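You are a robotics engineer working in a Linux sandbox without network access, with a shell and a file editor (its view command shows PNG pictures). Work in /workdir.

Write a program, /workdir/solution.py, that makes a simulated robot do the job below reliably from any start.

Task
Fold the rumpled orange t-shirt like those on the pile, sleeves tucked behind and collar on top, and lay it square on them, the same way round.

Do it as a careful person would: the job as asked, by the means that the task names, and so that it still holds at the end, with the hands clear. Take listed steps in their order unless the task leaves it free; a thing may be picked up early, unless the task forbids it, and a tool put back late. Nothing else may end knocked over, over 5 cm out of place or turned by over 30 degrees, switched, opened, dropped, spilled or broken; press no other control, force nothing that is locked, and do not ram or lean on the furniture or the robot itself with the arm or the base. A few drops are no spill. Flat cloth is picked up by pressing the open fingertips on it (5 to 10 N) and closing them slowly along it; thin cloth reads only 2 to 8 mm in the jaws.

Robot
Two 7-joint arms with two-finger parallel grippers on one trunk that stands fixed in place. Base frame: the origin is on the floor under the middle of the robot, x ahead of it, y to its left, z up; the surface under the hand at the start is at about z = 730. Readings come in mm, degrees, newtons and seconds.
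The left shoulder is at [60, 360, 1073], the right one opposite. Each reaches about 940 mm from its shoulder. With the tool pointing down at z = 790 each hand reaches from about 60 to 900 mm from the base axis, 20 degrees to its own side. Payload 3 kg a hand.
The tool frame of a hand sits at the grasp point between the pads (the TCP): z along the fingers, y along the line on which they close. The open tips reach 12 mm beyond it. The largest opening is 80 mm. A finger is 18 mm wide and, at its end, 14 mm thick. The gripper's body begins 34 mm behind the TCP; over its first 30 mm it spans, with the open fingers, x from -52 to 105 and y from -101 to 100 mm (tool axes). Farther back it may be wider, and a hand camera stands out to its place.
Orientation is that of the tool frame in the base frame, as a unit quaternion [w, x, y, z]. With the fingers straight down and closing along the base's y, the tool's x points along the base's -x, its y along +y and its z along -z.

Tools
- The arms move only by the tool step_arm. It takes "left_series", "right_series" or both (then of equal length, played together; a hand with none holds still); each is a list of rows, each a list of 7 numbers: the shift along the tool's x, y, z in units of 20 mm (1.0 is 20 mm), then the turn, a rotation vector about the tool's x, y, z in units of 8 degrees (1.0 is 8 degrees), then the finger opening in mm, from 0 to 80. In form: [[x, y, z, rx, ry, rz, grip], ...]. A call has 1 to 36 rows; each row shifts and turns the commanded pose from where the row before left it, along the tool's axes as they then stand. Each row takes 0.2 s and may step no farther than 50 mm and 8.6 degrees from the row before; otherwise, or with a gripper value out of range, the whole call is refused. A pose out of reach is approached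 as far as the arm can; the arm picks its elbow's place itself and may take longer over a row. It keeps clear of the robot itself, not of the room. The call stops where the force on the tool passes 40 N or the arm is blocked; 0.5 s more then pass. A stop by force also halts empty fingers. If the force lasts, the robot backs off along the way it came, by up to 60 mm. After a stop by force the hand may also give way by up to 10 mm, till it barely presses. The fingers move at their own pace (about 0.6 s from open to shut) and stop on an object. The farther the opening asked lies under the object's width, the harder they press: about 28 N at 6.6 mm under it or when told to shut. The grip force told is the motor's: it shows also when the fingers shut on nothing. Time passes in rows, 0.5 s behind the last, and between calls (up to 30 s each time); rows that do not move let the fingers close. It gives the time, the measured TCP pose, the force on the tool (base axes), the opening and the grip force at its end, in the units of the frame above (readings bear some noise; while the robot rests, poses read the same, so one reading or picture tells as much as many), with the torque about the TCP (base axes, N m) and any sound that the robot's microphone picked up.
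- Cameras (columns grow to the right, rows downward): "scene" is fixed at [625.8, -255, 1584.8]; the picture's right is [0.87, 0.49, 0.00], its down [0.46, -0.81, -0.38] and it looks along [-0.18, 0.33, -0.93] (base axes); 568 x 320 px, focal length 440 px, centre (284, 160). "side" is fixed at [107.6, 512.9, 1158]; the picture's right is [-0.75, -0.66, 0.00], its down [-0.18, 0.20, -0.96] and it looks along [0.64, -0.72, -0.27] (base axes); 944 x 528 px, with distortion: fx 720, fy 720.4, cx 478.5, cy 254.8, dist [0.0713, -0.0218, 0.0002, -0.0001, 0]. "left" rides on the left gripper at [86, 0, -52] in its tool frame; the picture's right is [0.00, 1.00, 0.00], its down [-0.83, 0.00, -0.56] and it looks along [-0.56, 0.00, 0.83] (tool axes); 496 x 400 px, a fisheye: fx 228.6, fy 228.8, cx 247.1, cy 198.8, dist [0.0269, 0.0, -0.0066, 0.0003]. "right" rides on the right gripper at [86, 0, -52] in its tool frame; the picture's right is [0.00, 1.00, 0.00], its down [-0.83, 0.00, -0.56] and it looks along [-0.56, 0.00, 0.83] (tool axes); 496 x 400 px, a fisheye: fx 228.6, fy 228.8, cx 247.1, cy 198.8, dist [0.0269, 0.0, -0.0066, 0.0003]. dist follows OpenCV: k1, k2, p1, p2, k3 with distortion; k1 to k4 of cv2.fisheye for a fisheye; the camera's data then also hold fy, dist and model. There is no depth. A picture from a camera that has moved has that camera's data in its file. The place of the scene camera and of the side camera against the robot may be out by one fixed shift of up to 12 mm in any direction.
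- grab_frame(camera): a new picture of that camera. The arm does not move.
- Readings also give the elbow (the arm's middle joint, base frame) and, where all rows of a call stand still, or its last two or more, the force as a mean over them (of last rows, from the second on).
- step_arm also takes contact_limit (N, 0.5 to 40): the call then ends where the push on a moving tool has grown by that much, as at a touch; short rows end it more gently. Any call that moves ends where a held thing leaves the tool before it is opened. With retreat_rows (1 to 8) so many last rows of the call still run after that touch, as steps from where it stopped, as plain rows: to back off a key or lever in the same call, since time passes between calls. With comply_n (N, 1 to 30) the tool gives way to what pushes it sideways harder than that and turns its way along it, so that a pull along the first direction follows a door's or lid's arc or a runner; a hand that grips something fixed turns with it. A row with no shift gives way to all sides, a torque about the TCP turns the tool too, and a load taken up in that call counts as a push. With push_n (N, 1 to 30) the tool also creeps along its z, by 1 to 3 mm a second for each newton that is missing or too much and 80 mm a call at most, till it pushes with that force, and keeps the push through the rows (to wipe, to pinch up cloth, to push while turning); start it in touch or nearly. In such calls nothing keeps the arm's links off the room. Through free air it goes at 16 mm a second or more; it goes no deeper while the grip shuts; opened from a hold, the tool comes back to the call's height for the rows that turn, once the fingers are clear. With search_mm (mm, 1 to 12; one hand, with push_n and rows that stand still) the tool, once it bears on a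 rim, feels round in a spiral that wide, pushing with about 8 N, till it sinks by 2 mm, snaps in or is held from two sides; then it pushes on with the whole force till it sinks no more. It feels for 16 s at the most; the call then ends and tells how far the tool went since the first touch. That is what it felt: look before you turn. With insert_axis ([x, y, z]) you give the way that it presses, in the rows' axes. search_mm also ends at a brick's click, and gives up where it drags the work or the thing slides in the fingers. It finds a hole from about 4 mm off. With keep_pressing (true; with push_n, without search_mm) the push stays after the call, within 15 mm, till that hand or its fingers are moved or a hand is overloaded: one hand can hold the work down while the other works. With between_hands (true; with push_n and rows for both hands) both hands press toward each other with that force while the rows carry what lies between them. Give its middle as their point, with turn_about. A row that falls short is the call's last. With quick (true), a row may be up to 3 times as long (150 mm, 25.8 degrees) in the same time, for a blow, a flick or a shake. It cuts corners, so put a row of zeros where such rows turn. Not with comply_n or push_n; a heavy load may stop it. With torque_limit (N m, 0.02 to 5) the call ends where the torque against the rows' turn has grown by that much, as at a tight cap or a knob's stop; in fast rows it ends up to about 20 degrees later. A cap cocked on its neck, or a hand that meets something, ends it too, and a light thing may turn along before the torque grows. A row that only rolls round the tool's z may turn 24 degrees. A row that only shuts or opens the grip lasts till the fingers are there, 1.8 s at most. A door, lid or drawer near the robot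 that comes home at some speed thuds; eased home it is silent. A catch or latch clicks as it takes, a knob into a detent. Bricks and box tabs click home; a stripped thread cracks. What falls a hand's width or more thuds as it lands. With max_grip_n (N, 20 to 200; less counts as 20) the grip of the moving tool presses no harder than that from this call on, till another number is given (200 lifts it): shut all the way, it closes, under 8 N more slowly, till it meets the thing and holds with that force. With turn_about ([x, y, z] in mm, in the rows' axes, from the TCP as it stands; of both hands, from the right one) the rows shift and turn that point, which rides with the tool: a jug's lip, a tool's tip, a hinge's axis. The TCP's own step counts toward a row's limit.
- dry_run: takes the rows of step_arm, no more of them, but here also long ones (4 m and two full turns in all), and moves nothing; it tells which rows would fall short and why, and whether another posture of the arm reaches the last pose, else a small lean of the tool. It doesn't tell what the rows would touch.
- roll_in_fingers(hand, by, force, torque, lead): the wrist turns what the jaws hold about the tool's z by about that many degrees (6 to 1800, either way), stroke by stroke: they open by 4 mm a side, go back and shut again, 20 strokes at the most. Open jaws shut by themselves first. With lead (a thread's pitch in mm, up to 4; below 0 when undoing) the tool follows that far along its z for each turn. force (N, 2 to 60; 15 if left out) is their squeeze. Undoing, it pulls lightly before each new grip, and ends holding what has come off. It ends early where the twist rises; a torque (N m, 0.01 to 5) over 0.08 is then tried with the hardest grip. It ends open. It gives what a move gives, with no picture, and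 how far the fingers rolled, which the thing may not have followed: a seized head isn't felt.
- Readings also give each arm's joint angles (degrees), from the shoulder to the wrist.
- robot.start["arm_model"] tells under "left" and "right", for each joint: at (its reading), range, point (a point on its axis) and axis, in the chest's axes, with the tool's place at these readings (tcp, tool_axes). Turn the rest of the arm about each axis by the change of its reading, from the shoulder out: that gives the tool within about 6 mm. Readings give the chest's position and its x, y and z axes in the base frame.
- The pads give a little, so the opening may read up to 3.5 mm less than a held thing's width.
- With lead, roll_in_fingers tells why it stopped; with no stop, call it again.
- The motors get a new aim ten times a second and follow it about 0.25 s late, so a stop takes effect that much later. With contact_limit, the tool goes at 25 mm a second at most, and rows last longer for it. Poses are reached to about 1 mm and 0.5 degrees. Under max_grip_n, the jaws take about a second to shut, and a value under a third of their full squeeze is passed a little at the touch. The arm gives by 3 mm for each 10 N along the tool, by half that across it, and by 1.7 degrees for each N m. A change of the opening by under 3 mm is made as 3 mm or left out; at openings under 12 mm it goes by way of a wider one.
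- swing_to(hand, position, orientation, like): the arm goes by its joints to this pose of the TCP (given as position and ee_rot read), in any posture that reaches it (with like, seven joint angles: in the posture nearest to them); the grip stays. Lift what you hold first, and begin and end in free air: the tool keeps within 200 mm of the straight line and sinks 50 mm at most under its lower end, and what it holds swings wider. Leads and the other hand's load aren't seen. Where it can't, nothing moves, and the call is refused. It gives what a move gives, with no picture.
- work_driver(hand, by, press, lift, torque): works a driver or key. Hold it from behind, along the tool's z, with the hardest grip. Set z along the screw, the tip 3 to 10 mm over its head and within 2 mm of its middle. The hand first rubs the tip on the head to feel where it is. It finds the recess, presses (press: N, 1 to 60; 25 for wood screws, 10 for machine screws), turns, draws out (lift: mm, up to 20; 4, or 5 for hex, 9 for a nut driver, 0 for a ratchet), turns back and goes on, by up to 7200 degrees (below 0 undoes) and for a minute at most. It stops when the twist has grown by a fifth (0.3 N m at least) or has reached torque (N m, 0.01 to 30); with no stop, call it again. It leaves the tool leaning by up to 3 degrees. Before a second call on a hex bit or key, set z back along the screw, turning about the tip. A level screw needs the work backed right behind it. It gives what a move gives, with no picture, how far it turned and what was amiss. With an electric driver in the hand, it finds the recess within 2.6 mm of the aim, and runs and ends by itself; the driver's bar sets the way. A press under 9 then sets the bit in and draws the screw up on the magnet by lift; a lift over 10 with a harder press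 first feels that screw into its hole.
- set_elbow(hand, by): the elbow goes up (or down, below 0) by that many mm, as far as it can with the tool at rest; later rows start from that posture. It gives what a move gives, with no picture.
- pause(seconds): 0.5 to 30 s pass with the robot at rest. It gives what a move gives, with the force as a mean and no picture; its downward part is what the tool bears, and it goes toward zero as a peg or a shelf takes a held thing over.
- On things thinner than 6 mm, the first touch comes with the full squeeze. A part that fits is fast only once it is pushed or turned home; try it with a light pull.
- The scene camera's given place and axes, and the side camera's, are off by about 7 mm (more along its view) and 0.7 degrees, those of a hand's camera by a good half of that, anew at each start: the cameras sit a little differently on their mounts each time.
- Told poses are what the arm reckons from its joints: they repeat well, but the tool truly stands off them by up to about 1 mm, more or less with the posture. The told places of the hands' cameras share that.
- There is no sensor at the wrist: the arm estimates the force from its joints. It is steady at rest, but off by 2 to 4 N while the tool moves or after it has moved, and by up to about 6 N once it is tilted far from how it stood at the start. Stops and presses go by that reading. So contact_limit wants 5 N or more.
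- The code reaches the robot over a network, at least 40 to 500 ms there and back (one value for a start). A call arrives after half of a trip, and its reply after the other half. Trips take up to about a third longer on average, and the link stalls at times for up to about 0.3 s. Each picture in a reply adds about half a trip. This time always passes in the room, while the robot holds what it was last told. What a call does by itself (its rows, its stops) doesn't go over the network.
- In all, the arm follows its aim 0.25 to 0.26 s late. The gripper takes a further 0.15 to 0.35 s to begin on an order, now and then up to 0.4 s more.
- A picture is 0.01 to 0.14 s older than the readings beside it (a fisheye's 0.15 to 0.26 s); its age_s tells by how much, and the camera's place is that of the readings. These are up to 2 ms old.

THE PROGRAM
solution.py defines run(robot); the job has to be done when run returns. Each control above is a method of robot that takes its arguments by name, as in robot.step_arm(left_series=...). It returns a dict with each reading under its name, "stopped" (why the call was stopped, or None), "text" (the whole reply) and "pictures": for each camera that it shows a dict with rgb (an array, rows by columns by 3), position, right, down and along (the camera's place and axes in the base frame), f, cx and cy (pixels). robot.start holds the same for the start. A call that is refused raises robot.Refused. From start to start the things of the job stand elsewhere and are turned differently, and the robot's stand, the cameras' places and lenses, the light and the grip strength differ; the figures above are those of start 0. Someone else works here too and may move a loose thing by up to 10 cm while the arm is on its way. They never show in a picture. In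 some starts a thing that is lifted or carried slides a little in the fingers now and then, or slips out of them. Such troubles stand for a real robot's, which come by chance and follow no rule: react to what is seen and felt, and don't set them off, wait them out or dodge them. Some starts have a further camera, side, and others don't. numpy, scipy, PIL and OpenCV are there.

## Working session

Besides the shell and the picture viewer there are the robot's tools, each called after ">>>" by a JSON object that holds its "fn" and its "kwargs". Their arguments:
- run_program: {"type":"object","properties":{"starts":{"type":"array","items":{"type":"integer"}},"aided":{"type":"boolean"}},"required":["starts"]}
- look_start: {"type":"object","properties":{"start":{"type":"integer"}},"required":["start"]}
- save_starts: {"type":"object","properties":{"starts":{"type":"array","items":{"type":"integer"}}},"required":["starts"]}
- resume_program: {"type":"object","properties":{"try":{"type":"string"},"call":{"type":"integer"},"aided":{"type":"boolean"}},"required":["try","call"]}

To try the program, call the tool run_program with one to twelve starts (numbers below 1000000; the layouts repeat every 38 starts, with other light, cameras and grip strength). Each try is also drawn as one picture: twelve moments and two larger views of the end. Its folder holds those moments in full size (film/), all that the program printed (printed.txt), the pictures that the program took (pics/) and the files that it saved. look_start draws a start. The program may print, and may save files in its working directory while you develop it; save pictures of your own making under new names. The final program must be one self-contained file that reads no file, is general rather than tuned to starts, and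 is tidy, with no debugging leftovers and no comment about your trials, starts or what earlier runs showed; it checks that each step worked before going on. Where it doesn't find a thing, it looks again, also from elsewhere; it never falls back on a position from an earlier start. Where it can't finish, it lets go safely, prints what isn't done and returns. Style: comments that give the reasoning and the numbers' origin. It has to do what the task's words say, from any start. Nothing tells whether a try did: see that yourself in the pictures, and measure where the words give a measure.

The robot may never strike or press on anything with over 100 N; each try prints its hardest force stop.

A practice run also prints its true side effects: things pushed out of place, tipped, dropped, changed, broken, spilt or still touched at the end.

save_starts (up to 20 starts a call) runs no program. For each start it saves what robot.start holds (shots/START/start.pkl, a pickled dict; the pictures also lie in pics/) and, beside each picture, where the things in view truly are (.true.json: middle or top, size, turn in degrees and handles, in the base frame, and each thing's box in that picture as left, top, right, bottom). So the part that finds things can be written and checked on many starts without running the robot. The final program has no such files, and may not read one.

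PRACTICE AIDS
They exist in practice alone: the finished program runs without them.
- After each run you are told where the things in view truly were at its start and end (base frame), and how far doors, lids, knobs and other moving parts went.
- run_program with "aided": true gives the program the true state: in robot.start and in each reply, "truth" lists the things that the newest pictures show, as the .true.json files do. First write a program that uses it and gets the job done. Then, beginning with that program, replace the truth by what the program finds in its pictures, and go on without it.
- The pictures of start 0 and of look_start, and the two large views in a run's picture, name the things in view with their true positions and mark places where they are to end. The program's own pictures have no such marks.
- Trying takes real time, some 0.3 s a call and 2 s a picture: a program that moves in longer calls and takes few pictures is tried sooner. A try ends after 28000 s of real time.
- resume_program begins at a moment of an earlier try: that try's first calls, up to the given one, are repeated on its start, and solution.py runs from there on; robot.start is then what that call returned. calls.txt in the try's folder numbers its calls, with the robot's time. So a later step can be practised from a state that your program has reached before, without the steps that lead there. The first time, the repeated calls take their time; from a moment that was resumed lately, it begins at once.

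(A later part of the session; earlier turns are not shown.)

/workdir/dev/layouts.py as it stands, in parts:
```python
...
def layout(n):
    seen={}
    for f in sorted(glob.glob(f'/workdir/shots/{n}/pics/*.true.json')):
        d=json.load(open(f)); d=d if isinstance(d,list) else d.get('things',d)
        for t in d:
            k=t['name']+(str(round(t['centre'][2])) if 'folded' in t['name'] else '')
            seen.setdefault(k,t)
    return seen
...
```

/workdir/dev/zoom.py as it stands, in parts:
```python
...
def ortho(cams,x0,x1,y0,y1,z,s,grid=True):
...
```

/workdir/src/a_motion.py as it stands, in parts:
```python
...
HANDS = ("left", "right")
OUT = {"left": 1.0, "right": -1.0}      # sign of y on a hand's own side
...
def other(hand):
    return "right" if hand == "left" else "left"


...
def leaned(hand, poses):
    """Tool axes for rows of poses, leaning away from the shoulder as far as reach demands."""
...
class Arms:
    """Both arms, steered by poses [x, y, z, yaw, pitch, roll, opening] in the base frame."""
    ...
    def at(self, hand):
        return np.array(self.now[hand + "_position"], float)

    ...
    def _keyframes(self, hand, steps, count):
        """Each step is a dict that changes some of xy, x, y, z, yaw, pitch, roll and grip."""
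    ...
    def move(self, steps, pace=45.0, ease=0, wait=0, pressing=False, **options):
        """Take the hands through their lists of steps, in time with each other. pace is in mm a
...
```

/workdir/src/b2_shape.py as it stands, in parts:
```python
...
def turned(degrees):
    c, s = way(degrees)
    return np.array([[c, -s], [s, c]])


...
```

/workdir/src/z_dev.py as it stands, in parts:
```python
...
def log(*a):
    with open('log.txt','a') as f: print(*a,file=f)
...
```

View /workdir/view/a.jpg

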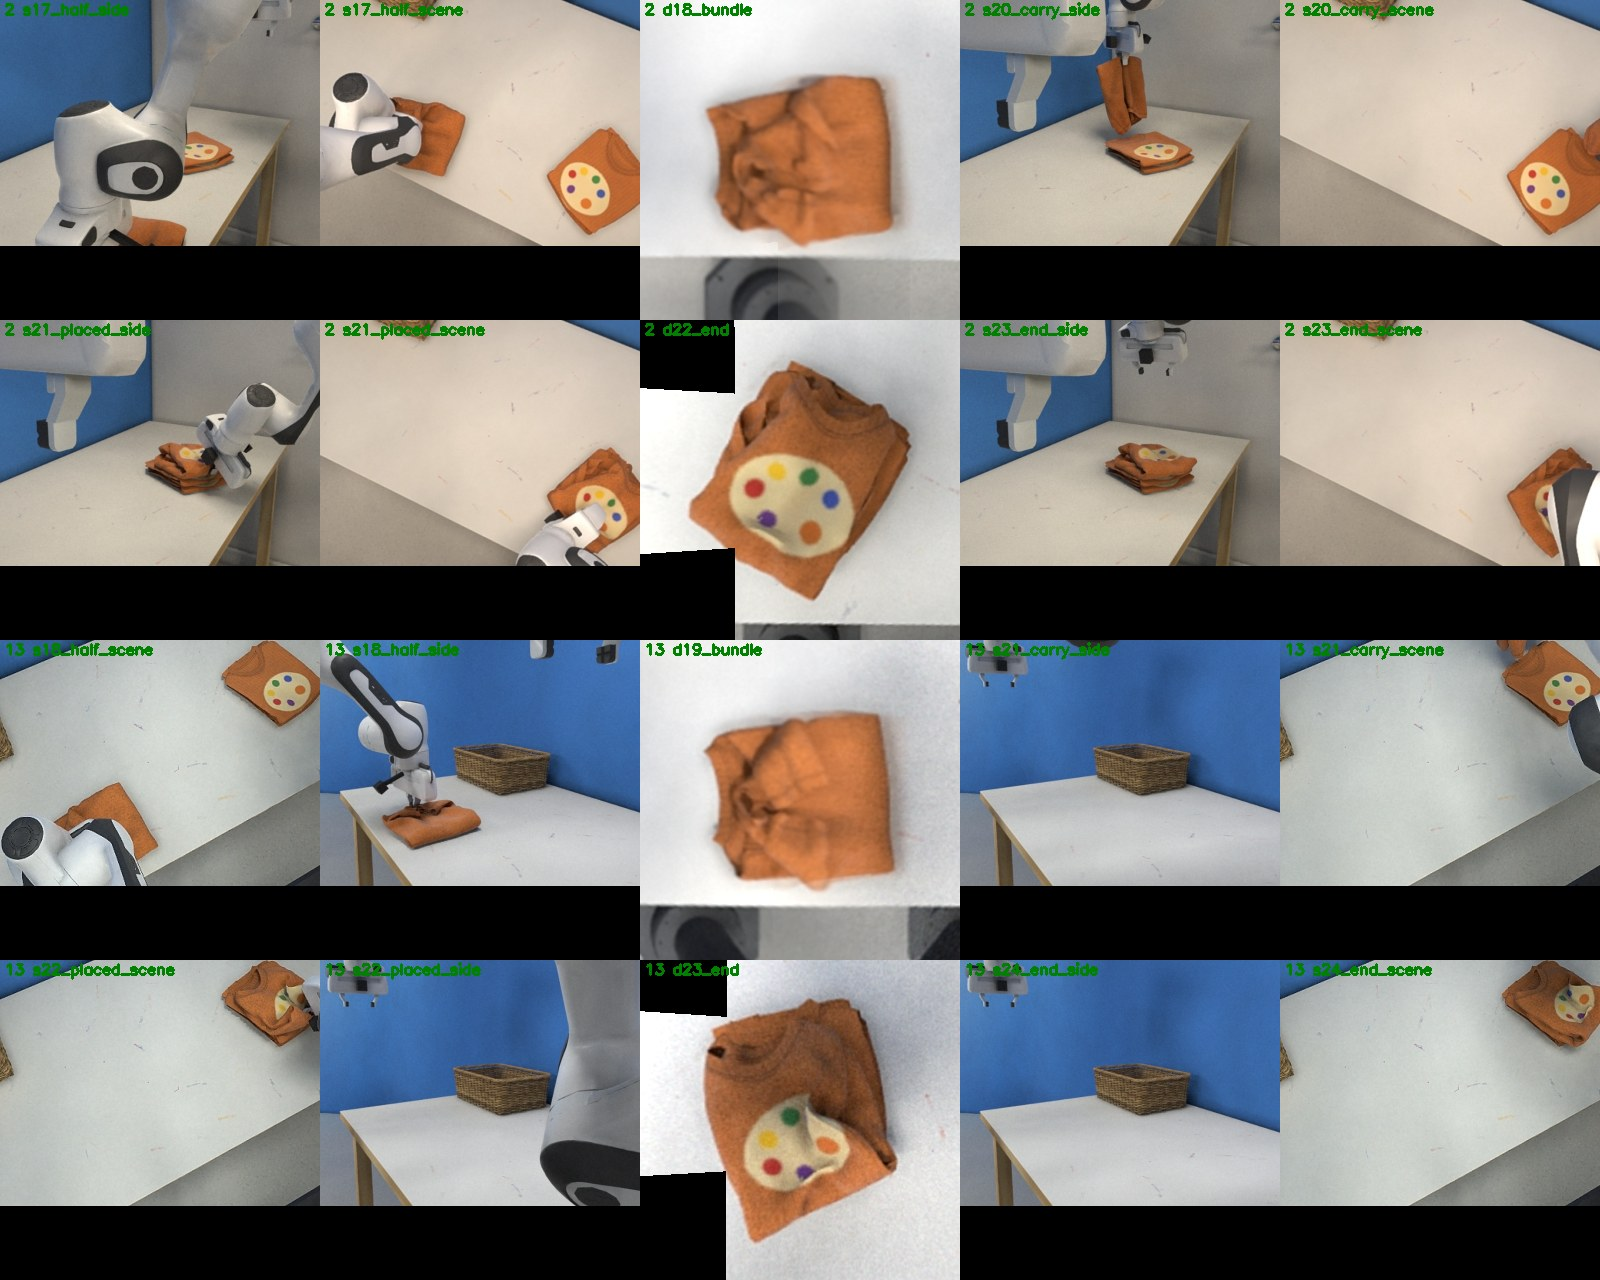

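```bash
cd /workdir && cat > dev/t3.py <<'E'
import re,glob,ast,numpy as np
for f in sorted(glob.glob('/workdir/runs/00[78]_start*/log.txt')):
    L=open(f).read().split('\n'); out=[]
    for i,l in enumerate(L):
        m=re.search(r'own_corners=(\[\[.*?\]\]).*lies_open=([\d.]+) neck=(\[.*?\])',l)
        if m and float(m[2])>0.6 and 'pic left' in l:
            c=np.array(ast.literal_eval(m[1]),float); n=np.array(ast.literal_eval(m[3]),float); d=lambda a,b:int(np.linalg.norm(a-b))
            out.append(f"[{m[2]} hem {d(c[0],c[1])} n-h0 {d(n,c[0])} n-h1 {d(n,c[1])} n-s2 {d(n,c[2])} n-s3 {d(n,c[3])} h1s2 {d(c[1],c[2])} h0s3 {d(c[0],c[3])}]")
    print(f.split('/')[3],*out,sep='\n   ')
E
python3 dev/t3.py | tail -60; cat dev/zoom.py; which gcc cc g++ clang tcc; python3 -c "import numba" 
```

```text
008_start0
   [0.68 hem 220 n-h0 233 n-h1 441 n-s2 283 n-s3 273 h1s2 345 h0s3 380]
   [0.7 hem 268 n-h0 476 n-h1 427 n-s2 92 n-s3 278 h1s2 367 h0s3 385]
   [0.71 hem 241 n-h0 453 n-h1 467 n-s2 282 n-s3 67 h1s2 378 h0s3 400]
   [0.68 hem 209 n-h0 477 n-h1 443 n-s2 81 n-s3 273 h1s2 402 h0s3 385]
008_start1
   [0.66 hem 252 n-h0 209 n-h1 448 n-s2 281 n-s3 266 h1s2 329 h0s3 377]
   [0.81 hem 326 n-h0 490 n-h1 467 n-s2 98 n-s3 277 h1s2 399 h0s3 386]
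008_start10
   [0.79 hem 316 n-h0 489 n-h1 466 n-s2 102 n-s3 277 h1s2 393 h0s3 382]
   [0.73 hem 250 n-h0 460 n-h1 471 n-s2 284 n-s3 89 h1s2 387 h0s3 383]
   [0.68 hem 230 n-h0 478 n-h1 443 n-s2 89 n-s3 264 h1s2 394 h0s3 364]
008_start11
008_start13
   [0.62 hem 268 n-h0 211 n-h1 458 n-s2 283 n-s3 247 h1s2 333 h0s3 381]
   [0.83 hem 317 n-h0 489 n-h1 484 n-s2 109 n-s3 277 h1s2 389 h0s3 387]
   [0.75 hem 273 n-h0 461 n-h1 483 n-s2 285 n-s3 76 h1s2 376 h0s3 400]
   [0.71 hem 230 n-h0 485 n-h1 460 n-s2 97 n-s3 275 h1s2 400 h0s3 387]
008_start16
   [0.66 hem 251 n-h0 215 n-h1 448 n-s2 282 n-s3 256 h1s2 344 h0s3 381]
   [0.76 hem 329 n-h0 486 n-h1 464 n-s2 103 n-s3 257 h1s2 398 h0s3 389]
008_start2
   [0.68 hem 254 n-h0 228 n-h1 471 n-s2 282 n-s3 270 h1s2 359 h0s3 377]
   [0.73 hem 265 n-h0 483 n-h1 455 n-s2 96 n-s3 273 h1s2 383 h0s3 393]
   [0.72 hem 246 n-h0 457 n-h1 483 n-s2 284 n-s3 85 h1s2 380 h0s3 385]
   [0.69 hem 207 n-h0 485 n-h1 453 n-s2 103 n-s3 240 h1s2 400 h0s3 348]
008_start26
   [0.64 hem 288 n-h0 194 n-h1 464 n-s2 284 n-s3 257 h1s2 340 h0s3 374]
   [0.79 hem 333 n-h0 492 n-h1 473 n-s2 121 n-s3 272 h1s2 389 h0s3 394]
   [0.72 hem 278 n-h0 450 n-h1 483 n-s2 285 n-s3 84 h1s2 383 h0s3 390]
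008_start28
   [0.66 hem 266 n-h0 202 n-h1 448 n-s2 281 n-s3 267 h1s2 344 h0s3 382]
   [0.82 hem 304 n-h0 492 n-h1 447 n-s2 79 n-s3 275 h1s2 375 h0s3 392]
   [0.75 hem 267 n-h0 452 n-h1 483 n-s2 284 n-s3 69 h1s2 388 h0s3 395]
008_start3
   [0.7 hem 239 n-h0 222 n-h1 450 n-s2 284 n-s3 263 h1s2 356 h0s3 376]
   [0.79 hem 275 n-h0 494 n-h1 436 n-s2 93 n-s3 276 h1s2 365 h0s3 390]
   [0.73 hem 270 n-h0 458 n-h1 483 n-s2 282 n-s3 74 h1s2 381 h0s3 404]
008_start6
008_start7
   [0.69 hem 260 n-h0 206 n-h1 457 n-s2 282 n-s3 248 h1s2 347 h0s3 353]
   [0.78 hem 295 n-h0 492 n-h1 454 n-s2 101 n-s3 276 h1s2 384 h0s3 390]
"zoomed plan views from saved cameras: zoom.py NCOLS x0 x1 y0 y1 z scale pkls..."
import sys,glob,pickle,numpy as np,cv2
src=open('/workdir/src/a_motion.py').read()+open('/workdir/src/b_vision.py').read()
exec(src)
def ortho(cams,x0,x1,y0,y1,z,s,grid=True):
    X=np.arange(x1,x0,-1/s); Y=np.arange(y1,y0,-1/s)
    g=np.stack(np.broadcast_arrays(X[:,None],Y[None],z),-1).astype(np.float32)
    tot=0;w=0
    for c in cams:
        u,v,free=project(c,g)
        col=cv2.remap(balanced(c['rgb']),u.astype(np.float32),v.astype(np.float32),cv2.INTER_CUBIC)
        ray=g-c['position']; sh=free*(ray[...,2]**2/np.sum(ray**2,-1))**6
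        tot=tot+col*sh[...,None]; w=w+sh
    im=np.clip(tot/np.maximum(w,1e-9)[...,None]*230,0,255).astype(np.uint8)[:,:,::-1].copy()
    if grid:
        for x in np.arange(np.ceil(x0/50)*50,x1,50):
            r=int((x1-x)*s); cv2.line(im,(0,r),(12,r),(0,0,0),1); cv2.putText(im,str(int(x)),(14,r+4),0,0.35,(0,0,0),1)
            for y in np.arange(np.ceil(y0/50)*50,y1,50): cv2.circle(im,(int((y1-y)*s),r),1,(255,0,0),-1)
        for y in np.arange(np.ceil(y0/50)*50,y1,50):
            c=int((y1-y)*s); cv2.putText(im,str(int(y)),(c-12,im.shape[0]-4),0,0.35,(0,0,0),1)
    return im
if __name__=='__main__':
    n=int(sys.argv[1]); x0,x1,y0,y1,z,s=map(float,sys.argv[2:8])
    fs=[f for a in sys.argv[8:] for f in sorted(glob.glob(a))]
    ims=[]
    for f in fs:
        im=ortho(pickle.load(open(f,'rb')),x0,x1,y0,y1,z,s); cv2.putText(im,f[-30:],(40,14),0,0.45,(0,120,0),1); ims.append(im)
    while len(ims)%n: ims.append(ims[0]*0)
    cv2.imwrite('/workdir/view/a.jpg',np.vstack([np.hstack(ims[i:i+n]) for i in range(0,len(ims),n)]),[1,90])which: no gcc in (/usr/local/sbin:/usr/local/bin:/usr/sbin:/usr/bin:/sbin:/bin)
which: no cc in (/usr/local/sbin:/usr/local/bin:/usr/sbin:/usr/bin:/sbin:/bin)
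which: no g++ in (/usr/local/sbin:/usr/local/bin:/usr/sbin:/usr/bin:/sbin:/bin)
which: no clang in (/usr/local/sbin:/usr/local/bin:/usr/sbin:/usr/bin:/sbin:/bin)
which: no tcc in (/usr/local/sbin:/usr/local/bin:/usr/sbin:/usr/bin:/sbin:/bin)
Traceback (most recent call last):
  File "<string>", line 1, in <module>
    import numba
ModuleNotFoundError: No module named 'numba'
```

```bash
cd /workdir && grep -h -A1 -B0 'pic left' runs/008_start13/log.txt | cut -c1-200 | sed -n '7,20p'; python3 dev/zoom.py 2 320 880 -310 270 733 1.4 runs/008_start13/d09_laid.pkl runs/008_start13/d15_turned.pkl
```

```text
#39 pic left top_z=754 own_corners=[[663,-300,732],[346,-310,735],[500,48,745],[750,78,735]] lies_open=0.83 neck=[483,155,732]
laid score 632 angle -82.4 [478. 158.] up False
--
#52 pic left top_z=764 own_corners=[[375,-295,737],[648,-294,732],[743,70,734],[500,85,738]] lies_open=0.75 neck=[471,156,732]
turned score 598 angle -83.4 [475. 162.] up True
--
#65 pic left top_z=766 own_corners=[[630,-307,732],[400,-303,738],[531,75,745],[734,66,735]] lies_open=0.71 neck=[472,152,732]
turned score 612 angle -83.3 [465. 156.] up False
--
#75 pic left top_z=771 own_corners=[[594,-312,741],[417,-308,738],[537,66,741],[523,38,755]] lies_open=0.51 neck=[485,151,732]
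strip score 301 angle 56.3 [ 323. -273.] up False
--
#86 pic left top_z=778 own_corners=[[490,57,765],[467,68,753],[537,58,740],[520,36,748]] lies_open=0.24 neck=[488,143,732]
bundle [[16.0, -100.0], [234.0, 98.0]]
```

View /workdir/view/a.jpg

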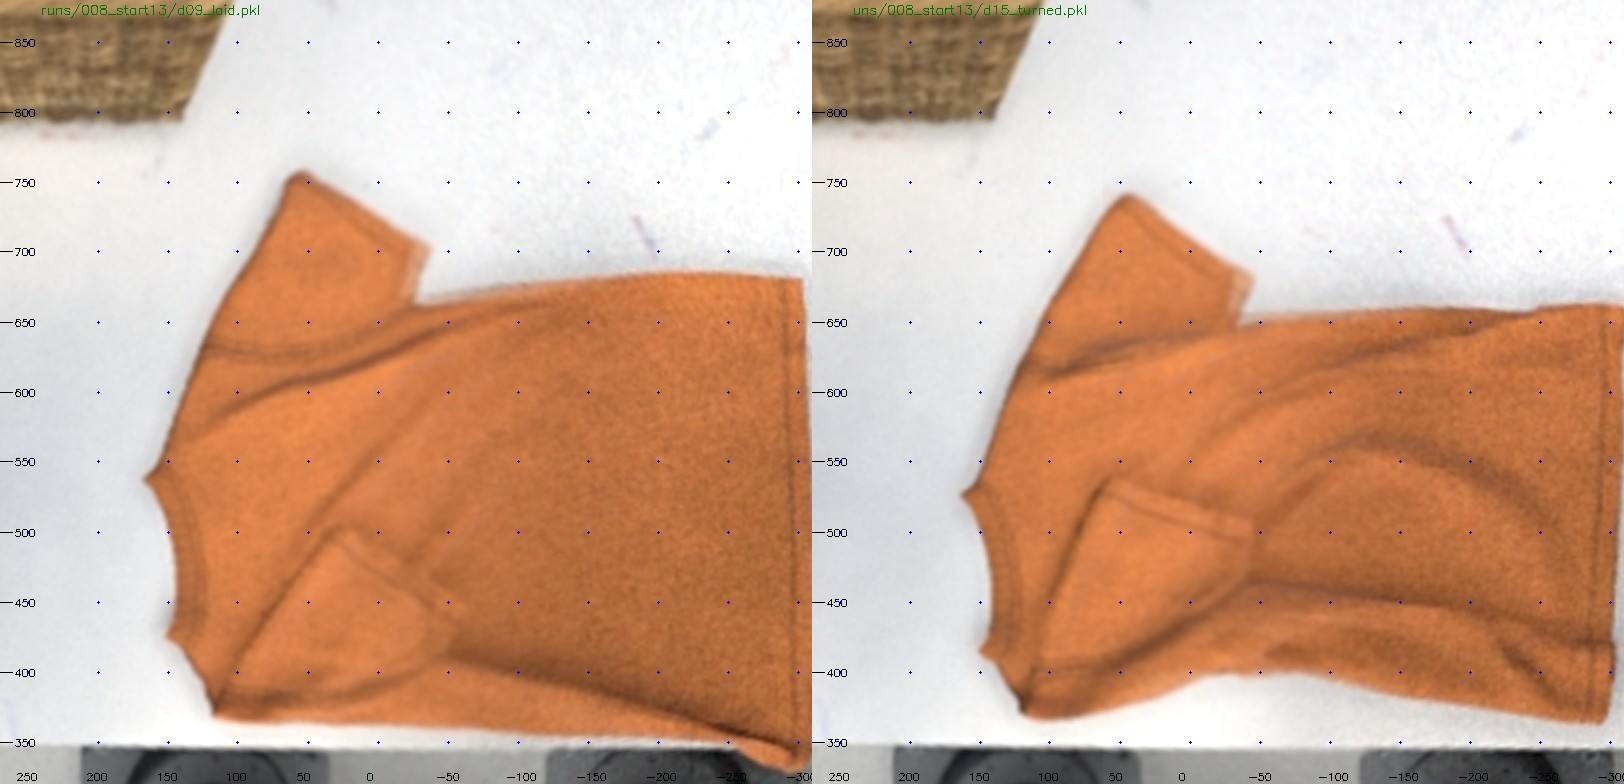

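```bash
cd /workdir && cat > dev/t4.py <<'E'
import sys,re,ast,glob,os
sys.path.insert(0,'/workdir/dev')
from zoom import *
ims=[]
for n,k in [(26,0),(16,0),(1,0),(26,1),(10,0),(13,1)]:
    d=f'/workdir/runs/008_start{n}/'
    L=open(d+'log.txt').read().split('\n')
    idx=[i for i,l in enumerate(L) if re.match('(laid|turned) score',l)][k]
    l=[l for l in L[:idx] if 'own_corners' in l][-1]
    m=re.search(r'own_corners=(\[\[.*?\]\]).*lies_open=([\d.]+) neck=(\[.*?\])',l)
    P=np.array(ast.literal_eval(m[1])+[ast.literal_eval(m[3])],float)
    f=sorted(glob.glob(d+'d*laid.pkl')+glob.glob(d+'d*turned.pkl'))[k]
    x0,y0=P[:,0].min()-40,P[:,1].min()-40; s=1.0
    im=ortho(pickle.load(open(f,'rb')),x0,x0+500,y0,y0+540,733.,s,False)
    for p in P: cv2.circle(im,(int((y0+540-p[1])*s),int((x0+500-p[0])*s)),3,(255,0,0),-1)
    ims.append(im[:500,:540])
cv2.imwrite('/workdir/view/a.jpg',np.vstack([np.hstack(ims[:3]),np.hstack(ims[3:])]),[1,90])
E
python3 dev/t4.py
```

```text
(no output)
```

View /workdir/view/a.jpg

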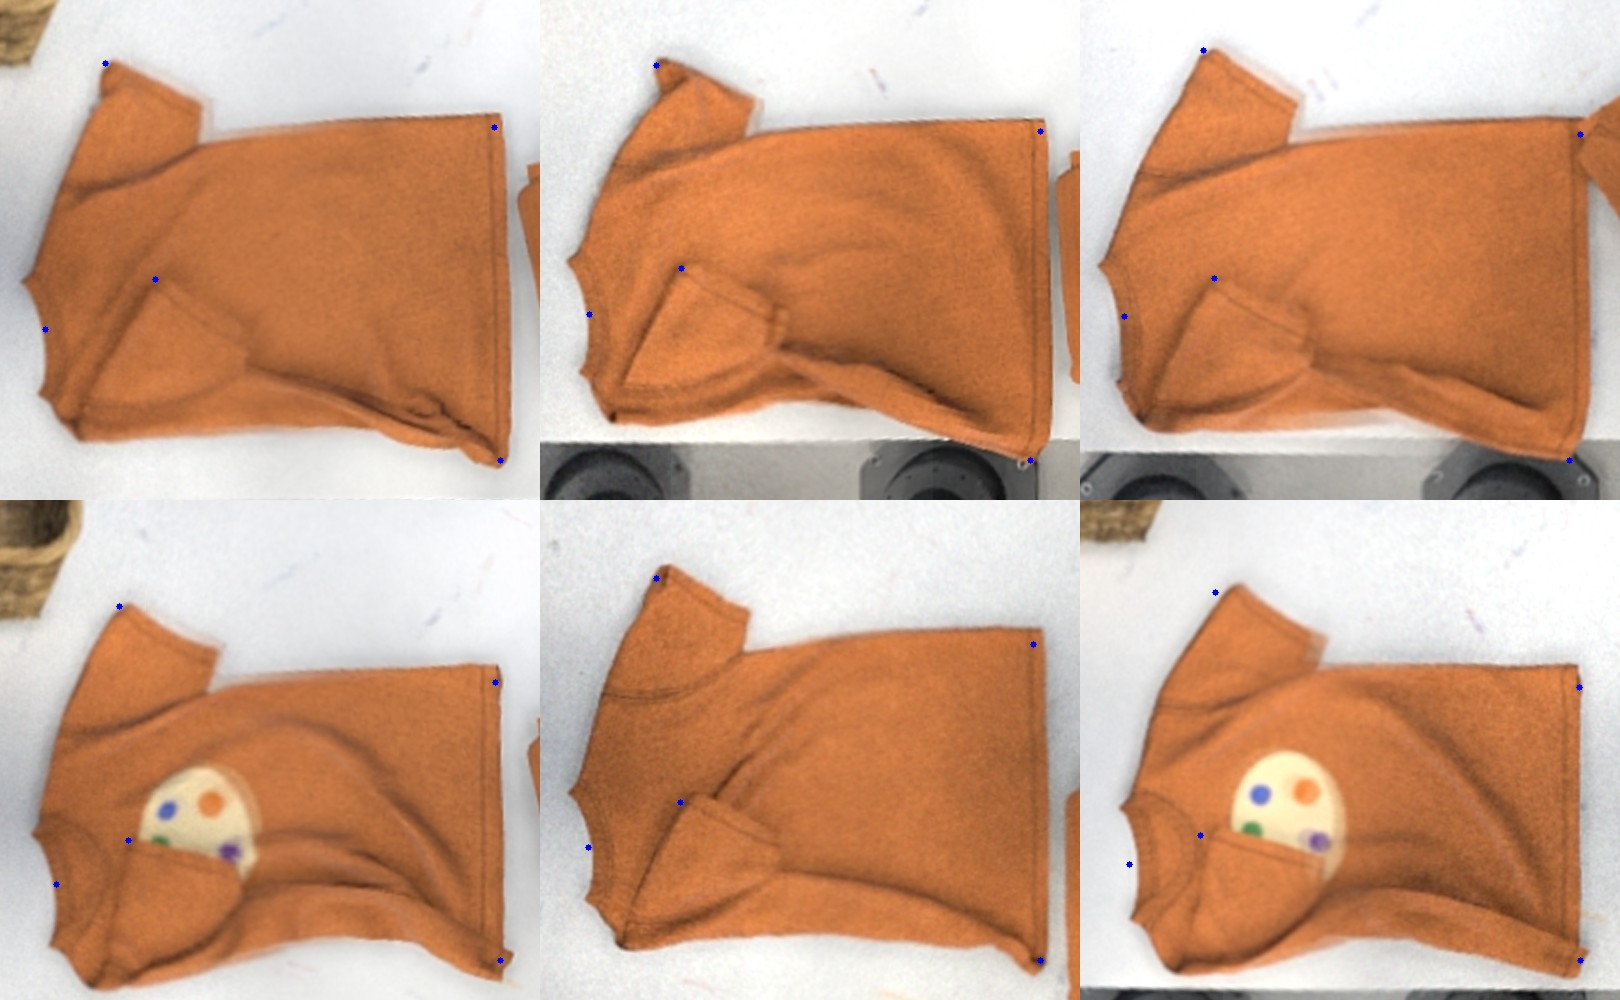

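```bash
cd /workdir && grep -v 'pic s' runs/008_start10/log.txt | grep -v '^ ' | tail -14 | cut -c1-260; head -5 runs/008_start10/log.txt | cut -c1-200; grep near runs/008_start10/log.txt; grep -rh 'dry' runs/*/log.txt runs/*/printed.txt 2>/dev/null | cut -c1-420 | head -8; cat dev/layouts.py | head -30; python3 - <<'E'
import sys; sys.path.insert(0,'/workdir/dev')
from layouts import layout
import numpy as np
NEAR=dict(zip([0,1,2,3,4,5,6,7,8,9,10,11,13,14,15,16,17,18,19,20,21,22,23,24,25,26,27,28,29,30,31,32,33,34,35,36,37],[340,432,456,280,324,380,186,386,296,342,190,488,360,240,336,384,190,240,404,386,450,390,284,290,246,240,294,190,238,388,342,390,406,400,336,382,346]))
for n in range(38):
    L=layout(n); t=max((t for k,t in L.items() if 'folded' in k),key=lambda t:t['centre'][2])
    b=[t for k,t in L.items() if 'basket' in k]
    print(n,NEAR.get(n),'pile',np.round(t['centre'][:2]).astype(int),round((t['yaw']+90+180)%360-180),'heap',np.round(L['orange t-shirt']['centre'][:2]).astype(int),'basket',np.round(b[0]['centre'][:2]).astype(int) if b else '')
E
```

```text
pinched {'left': 4.6, 'right': 3.1}
flap left 150 223 119
flap right 470 114 16
#70 [902s t=160.1] step 12  | l [420,115,756] F[1,-1,2] w4.6 | r [556,-191,755] F[1,0,2] w3.1 
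#73 [913s t=162.4] step 1  | l [420,115,756] F[1,0,1] w39.7 | r [558,-191,756] F[1,0,0] w40.1 
#74 [921s t=165.2] step 9  | l [458,242,1129] F[-1,0,1] w79.6 | r [459,-158,1129] F[0,1,0] w80.0 
#75 pic left top_z=768 own_corners=[[568,-198,746],[366,-185,735],[491,181,746],[436,131,748]] lies_open=0.49 neck=[442,258,732]
strip score 319 angle 55.6 [ 283. -164.] up False
widths [[-87.0, 93.0], [-71.0, 92.0], [-80.0, 90.0], [-100.0, 96.0], [-129.0, 100.0]]
#77 [925s t=168.4] step 6  | r [388,-388,1112] F[2,2,0] w80.0 
#78 [928s t=172.6] step 17  | l [466,-187,783] F[-1,1,3] w43.7 stopped in row 17 (left hand): the force on the tool passed its limit at 40 N (the readings are from after the stop); the commanded pose is now the measured one
Traceback (most recent call last):
<run_path>.Trouble: a move fell short: stopped in row 17 (left hand): the force on the tool passed its limit at 40 N (the readings are from after the stop); the commanded pose is now the measured one

start 10 /workdir/runs/008_start10
#1 [2s t=2.3] step 8  | l [479,190,1220] F[1,1,1] w80.0 | r [480,-330,1220] F[1,1,1] w80.0 
#2 pic left top_z=810 own_corners=[[376,18,736],[400,66,732],[441,10,731],[422,189,737]] lies_open=0.21 neck=[468,83,732]
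#4 [8s t=6.2] step 12  | l [501,200,1200] F[1,0,0] w80.0 | r [500,-200,1199] F[0,0,1] w80.0 
near 205.0 pile_left -216.0 basket 378.0 yc 41.5 xn 330
near 205.0 pile_left -216.0 basket 378.0 yc 41.5 xn 330
import json,glob,numpy as np,pickle
def layout(n):
    seen={}
    for f in sorted(glob.glob(f'/workdir/shots/{n}/pics/*.true.json')):
        d=json.load(open(f)); d=d if isinstance(d,list) else d.get('things',d)
        for t in d:
            k=t['name']+(str(round(t['centre'][2])) if 'folded' in t['name'] else '')
            seen.setdefault(k,t)
    return seen
if __name__=='__main__':
    s=layout(0)
    for k,t in s.items(): print(k,{a:b for a,b in t.items() if a!='box'})
    import sys
    exec(open('/workdir/src/a_motion.py').read()+open('/workdir/src/b_vision.py').read())
    for n in range(38):
        s=layout(n); p=[t for k,t in s.items() if 'folded' in k]; p.sort(key=lambda t:-t['centre'][2])
        st=pickle.load(open(f'/workdir/shots/{n}/start.pkl','rb'))
        plan=Plan([st['pictures'][h] for h in HANDS],730.)
        blue=(plan.yellow<-0.25)[:,(PLAN_Y>-500)&(PLAN_Y<300)].mean(1)>0.3
        far=PLAN_X[np.argmax(blue&(PLAN_X>700))]
        t=p[0] if p else None
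        if t:
            c=np.array(t['centre'][:2]); a=way(t['yaw']+90); b=way(t['yaw']+180)
            cs=np.array([c+i*122*a+j*107*b for i in(-1,1) for j in(-1,1)])
            print(n,'near',int(far-700),'pile',c.astype(int),'dir',int(t['yaw']+90),'ymax',int(cs[:,1].max()),'xmin',int(cs[:,0].min()),'xmax',int(cs[:,0].max()),'Rfar',int(np.linalg.norm(c+122*a-[60,-360])),'Rnear',int(np.linalg.norm(c-122*a-[60,-360])),'Lnearleft',int(np.linalg.norm(c-122*a+85*b-[60,360])),'heap',np.array(s['orange t-shirt']['centre'][:2]).astype(int))
0 340 pile [ 686 -355] 1 heap [641 -54] basket 
1 432 pile [ 703 -377] 31 heap [646  -4] basket 
2 456 pile [ 668 -204] -28 heap [684 121] basket 
3 280 pile [ 583 -421] 18 heap [551 -83] basket [845 360]
4 324 pile [ 672 -410] -18 heap [ 594 -147] basket 
5 380 pile [ 625 -501] 5 heap [ 621 -206] basket 
6 186 pile [ 484 -540] 10 heap [ 441 -205] basket 
7 386 pile [ 614 -321] -31 heap [606 -45] basket 
8 296 pile [ 668 -239] -2 heap [582  54] basket [845 510]
9 342 pile [ 682 -355] -5 heap [545  66] basket 
10 190 pile [ 381 -311] -3 heap [430  43] basket [745 560]
11 488 pile [ 801 -301] -28 heap [741  81] basket Traceback (most recent call last):
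  File "<stdin>", line 6, in <module>
ValueError: max() iterable argument is empty
```

```bash
cd /workdir && cp solution.py dev/sol_008.py && cat > /tmp/exp.py <<'E'

def log(*a):
    with open('log.txt','a') as f: print(*a,file=f)
import re
def dry(arms,steps):
    series={}
    count=max(len(s) for s in steps.values())
    for h in steps:
        fr=arms._keyframes(h,steps[h],count)[1:]
        axes=leaned(h,fr); position,frame,rows=arms.at(h),arms.axes(h),[]
        for pose,w in zip(fr,axes):
            shift=frame.T@(pose[:3]-position); turn=np.degrees(Rotation.from_matrix(frame.T@w).as_rotvec())
            rows.append([*(shift/20).tolist(),*(turn/8).tolist(),float(pose[6])]); position,frame=pose[:3],w
        series[h+'_series']=rows
    try: r=arms.robot.dry_run(**series)
    except arms.robot.Refused as e: return 'REFUSED '+str(e)
    if not hasattr(arms,'k'): arms.k=1; log(list(r.keys()),r)
    return r['text']
def run(robot):
    arms=Arms(robot); T=730
    arms.move({h:[dict(x=450,y=250*OUT[h],z=1100,yaw=0,pitch=0,roll=0,grip=30)] for h in HANDS})
    for xn,yc in [(330,-40),(330,130),(420,-20),(420,230),(510,110),(510,0)]:
      for far in HANDS:
        near=other(far)
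        for fyaw in (0,-180*OUT[far]):
          for r0,r1 in [(0,0),(0,15),(15,15),(20,25)]:
            steps={}
            ya,yb=yc-222,yc+200
            for h,x in((far,xn+190),(near,xn+22)):
                # roll>0 (yaw 0) swings the fingers to +y, so the wrist goes to -y
                yaw=fyaw if h==far else 0; sg=1 if yaw==0 else -1
                ra=-OUT[h]*r0*(far=='right'); rb=-OUT[h]*r1 if far=='left' else 0
                if far=='left' and h=='left': rb=-r0 if r0 else 0
                if far=='right': ra=-OUT[h]*(r1 if h=='left' else r0)
                s=[dict(x=x,y=(ya+yb)/2+150*OUT[h],z=T+300,yaw=yaw/2,grip=30),dict(y=ya+100*OUT[h],yaw=yaw,roll=sg*ra),dict(y=ya,z=T+120),dict(z=T+15)]
                for a in np.linspace(0,np.pi,6)[1:]:
                    s.append(dict(y=(ya+yb)/2-(yb-ya)/2*np.cos(a),z=T+15+25*a/np.pi+140*np.sin(a),roll=sg*(ra+(rb-ra)*a/np.pi),grip=0))
                steps[h]=s
            log(xn,yc,'far',far,fyaw,r0,r1,'::',dry(arms,steps).replace('\n',' ')[:330])
E
cat src/a_motion.py /tmp/exp.py > solution.py
```

```text
(no output)
```

>>> {"fn": "run_program", "kwargs": {"starts": [0]}}

```text
start 0: the program ran to its end; ended at 40 s after 97 calls; force stops 0; side effects: none; picture: runs/009_start0/film.png
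truly, at the start (base frame, mm): orange t-shirt middle [641.0, -54.0, 756.0], its own corners (two of the hem, then the upper outer ends) [[585.0, -73.0, 736.0], [614.0, -28.0, 732.0], [649.0, -88.0, 731.0], [650.0, 91.0, 737.0]], the middle of its top edge [684.0, -19.0, 732.0], 20% lying open; folded orange t-shirt middle [686.0, -355.0, 761.0], turned -89.0 degrees; folded orange t-shirt middle [684.0, -363.0, 740.0], turned -92.0 degrees
truly, at the end (base frame, mm): orange t-shirt middle [641.0, -54.0, 756.0], its own corners (two of the hem, then the upper outer ends) [[585.0, -73.0, 736.0], [614.0, -28.0, 732.0], [649.0, -88.0, 731.0], [650.0, 91.0, 737.0]], the middle of its top edge [684.0, -19.0, 732.0], 20% lying open; folded orange t-shirt middle [686.0, -355.0, 761.0], turned -89.0 degrees; folded orange t-shirt middle [684.0, -363.0, 740.0], turned -92.0 degrees
```

```bash
cd /workdir && head -1 runs/009_start0/log.txt | cut -c1-1500; sed 1d runs/009_start0/log.txt | cut -c1-300 | head -34
```

```text
['stopped', 'text', 'left hand would fall short', 'right hand would fall short', 'pictures'] {'stopped': None, 'text': 'left hand would fall short: row 3 (row 3: the arm would meet the other arm; short by 22.0 mm and 0.0 degrees; another posture of the arm reaches the last pose)\nright hand would fall short: row 3 (row 3: the arm would meet the other arm; short by 22.0 mm and 0.0 degrees; another posture of the arm reaches the last pose)', 'left hand would fall short': 'row 3 (row 3: the arm would meet the other arm; short by 22.0 mm and 0.0 degrees; another posture of the arm reaches the last pose)', 'right hand would fall short': 'row 3 (row 3: the arm would meet the other arm; short by 22.0 mm and 0.0 degrees; another posture of the arm reaches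 the last pose)', 'pictures': {}}
330 -40 far left 0 0 0 :: left hand would fall short: row 3 (row 3: the arm would meet the other arm; short by 22.0 mm and 0.0 degrees; another posture of the arm reaches the last pose) right hand would fall short: row 3 (row 3: the arm would meet the other arm; short by 22.0 mm and 0.0 degrees; ano
330 -40 far left 0 0 15 :: left hand would fall short: row 3 (row 3: the arm would meet the other arm; short by 22.0 mm and 0.0 degrees; another posture of the arm reaches the last pose) right hand would fall short: row 3 (row 3: the arm would meet the other arm; short by 22.0 mm and 0.0 degrees; an
330 -40 far left 0 15 15 :: left hand would fall short: row 3 (row 3: the arm would meet the other arm; short by 22.0 mm and 0.0 degrees; another posture of the arm reaches the last pose) right hand would fall short: row 3 (row 3: the arm would meet the other arm; short by 22.0 mm and 0.0 degrees; a
330 -40 far left 0 20 25 :: left hand would fall short: row 3 (row 3: the arm would meet the other arm; short by 22.0 mm and 0.0 degrees; another posture of the arm reaches the last pose) right hand would fall short: row 3 (row 3: the arm would meet the other arm; short by 22.0 mm and 0.0 degrees; a
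330 -40 far left -180.0 0 0 :: left hand would fall short: row 3 (row 3: the arm would meet the other arm; short by 12.0 mm and 0.0 degrees; another posture of the arm reaches the last pose) right hand would fall short: row 3 (row 3: the arm would meet the other arm; short by 12.0 mm and 0.0 degrees
330 -40 far left -180.0 0 15 :: left hand would fall short: row 3 (row 3: the arm would meet the other arm; short by 12.0 mm and 0.0 degrees; another posture of the arm reaches the last pose) right hand would fall short: row 3 (row 3: the arm would meet the other arm; short by 12.0 mm and 0.0 degree
330 -40 far left -180.0 15 15 :: left hand would fall short: row 3 (row 3: the arm would meet the other arm; short by 12.0 mm and 0.0 degrees; another posture of the arm reaches the last pose) right hand would fall short: row 3 (row 3: the arm would meet the other arm; short by 12.0 mm and 0.0 degre
330 -40 far left -180.0 20 25 :: left hand would fall short: row 3 (row 3: the arm would meet the other arm; short by 12.0 mm and 0.0 degrees; another posture of the arm reaches the last pose) right hand would fall short: row 3 (row 3: the arm would meet the other arm; short by 12.0 mm and 0.0 degre
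330 -40 far right 0 0 0 :: left hand would fall short: row 3 (row 3: the arm would meet the other arm; short by 145.0 mm and 0.0 degrees; another posture of the arm reaches the last pose) right hand would fall short: row 8, 9 (row 8: joint 1 at its end (1 is at the shoulder); short by 32.0 mm and 0.
330 -40 far right 0 0 15 :: left hand would fall short: row 3 (row 3: the arm would meet the other arm; short by 93.0 mm and 0.0 degrees; another posture of the arm reaches the last pose) right hand would fall short: row 8, 9 (row 8: joint 1 at its end (1 is at the shoulder); short by 32.0 mm and 0.
330 -40 far right 0 15 15 :: left hand would fall short: row 6 (row 6: the arm would meet the other arm; short by 31.0 mm and 1.0 degrees; another posture of the arm reaches the last pose) right hand would fall short: row 6 (row 6: the arm would meet the other arm; short by 97.0 mm and 2.0 degrees; 
330 -40 far right 0 20 25 :: right hand would fall short: row 9 (row 9: the arm would meet the other arm; short by 5.0 mm and 0.0 degrees; another posture of the arm reaches the last pose)
330 -40 far right 180.0 0 0 :: left hand would fall short: row 3 (row 3: the arm would meet the other arm; short by 149.0 mm and 0.0 degrees; another posture of the arm reaches the last pose) right hand would fall short: row 8, 9 (row 8: joint 1 at its end (1 is at the shoulder); short by 32.0 mm an
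330 -40 far right 180.0 0 15 :: left hand would fall short: row 3 (row 3: the arm would meet the other arm; short by 91.0 mm and 0.0 degrees; another posture of the arm reaches the last pose) right hand would fall short: row 8, 9 (row 8: joint 1 at its end (1 is at the shoulder); short by 32.0 mm an
330 -40 far right 180.0 15 15 :: left hand would fall short: row 6 (row 6: the arm would meet the other arm; short by 61.0 mm and 2.0 degrees; another posture of the arm reaches the last pose) right hand would fall short: row 5, 6 (row 5: the arm would meet the other arm; short by 12.0 mm and 0.0 de
330 -40 far right 180.0 20 25 :: left hand would fall short: row 6 (row 6: the arm would meet the other arm; short by 101.0 mm and 4.0 degrees; another posture of the arm reaches the last pose)
330 130 far left 0 0 0 :: left hand would fall short: row 4, 9 (row 4: joint 1, 2 at its end (1 is at the shoulder); short by 48.0 mm and 0.0 degrees; another posture of the arm reaches the last pose) right hand would fall short: row 7, 8, 9 (row 7: the arm would meet the other arm; short by 91.0 mm
330 130 far left 0 0 15 :: left hand would fall short: row 4 (row 4: joint 1, 2 at its end (1 is at the shoulder); short by 48.0 mm and 0.0 degrees; another posture of the arm reaches the last pose) right hand would fall short: row 8, 9 (row 8: the arm would meet the other arm; short by 50.0 mm and 
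330 130 far left 0 15 15 :: left hand would fall short: row 4 (row 4: joint 1, 2 at its end (1 is at the shoulder); short by 48.0 mm and 0.0 degrees; another posture of the arm reaches the last pose)
330 130 far left 0 20 25 :: left hand would fall short: row 4 (row 4: joint 1, 2 at its end (1 is at the shoulder); short by 48.0 mm and 0.0 degrees; another posture of the arm reaches the last pose)
330 130 far left -180.0 0 0 :: left hand would fall short: row 4, 9 (row 4: joint 1, 2 at its end (1 is at the shoulder); short by 48.0 mm and 0.0 degrees; another posture of the arm reaches the last pose) right hand would fall short: row 7, 8, 9 (row 7: the arm would meet the other arm; short by 91
330 130 far left -180.0 0 15 :: left hand would fall short: row 4 (row 4: joint 1, 2 at its end (1 is at the shoulder); short by 48.0 mm and 0.0 degrees; another posture of the arm reaches the last pose) right hand would fall short: row 8, 9 (row 8: the arm would meet the other arm; short by 50.0 mm
330 130 far left -180.0 15 15 :: left hand would fall short: row 4 (row 4: joint 1, 2 at its end (1 is at the shoulder); short by 48.0 mm and 0.0 degrees; another posture of the arm reaches the last pose)
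330 130 far left -180.0 20 25 :: left hand would fall short: row 4 (row 4: joint 1, 2 at its end (1 is at the shoulder); short by 48.0 mm and 0.0 degrees; another posture of the arm reaches the last pose)
330 130 far right 0 0 0 :: left hand would fall short: row 3 (row 3: the arm would meet the other arm; short by 120.0 mm and 0.0 degrees; another posture of the arm reaches the last pose) right hand would fall short: row 7, 8, 9 (row 7: joint 1 at its end (1 is at the shoulder); short by 94.0 mm and
330 130 far right 0 0 15 :: left hand would fall short: row 3 (row 3: the arm would meet the other arm; short by 57.0 mm and 0.0 degrees; another posture of the arm reaches the last pose) right hand would fall short: row 8 (row 8: the arm would meet the other arm; short by 13.0 mm and 0.0 degrees; a
330 130 far right 0 15 15 :: left hand would fall short: row 3, 5 (row 3: the arm would meet the other arm; short by 22.0 mm and 0.0 degrees; another posture of the arm reaches the last pose) right hand would fall short: row 5 (row 5: the arm would meet the other arm; short by 14.0 mm and 0.0 degree
330 130 far right 0 20 25 :: right hand would fall short: row 8 (row 8: the arm would meet the other arm; short by 22.0 mm and 1.0 degrees; another posture of the arm reaches the last pose)
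330 130 far right 180.0 0 0 :: right hand would fall short: row 4, 7, 8, 9 (row 4: the arm would meet the other arm; short by 96.0 mm and 0.0 degrees; another posture of the arm reaches the last pose)
330 130 far right 180.0 0 15 :: left hand would fall short: row 3 (row 3: the arm would meet the other arm; short by 53.0 mm and 0.0 degrees; another posture of the arm reaches the last pose) right hand would fall short: row 8 (row 8: the arm would meet the other arm; short by 13.0 mm and 0.0 degree
330 130 far right 180.0 15 15 :: left hand would fall short: row 3 (row 3: the arm would meet the other arm; short by 22.0 mm and 0.0 degrees; another posture of the arm reaches the last pose)
330 130 far right 180.0 20 25 :: right hand would fall short: row 8 (row 8: the arm would meet the other arm; short by 22.0 mm and 1.0 degrees; another posture of the arm reaches the last pose)
420 -20 far left 0 0 0 :: left hand would fall short: row 3 (row 3: the arm would meet the other arm; short by 32.0 mm and 1.0 degrees; another posture of the arm reaches the last pose) right hand would fall short: row 3 (row 3: the arm would meet the other arm; short by 32.0 mm and 0.0 degrees; ano
420 -20 far left 0 0 15 :: left hand would fall short: row 3 (row 3: the arm would meet the other arm; short by 32.0 mm and 1.0 degrees; another posture of the arm reaches the last pose) right hand would fall short: row 3 (row 3: the arm would meet the other arm; short by 32.0 mm and 0.0 degrees; an
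```

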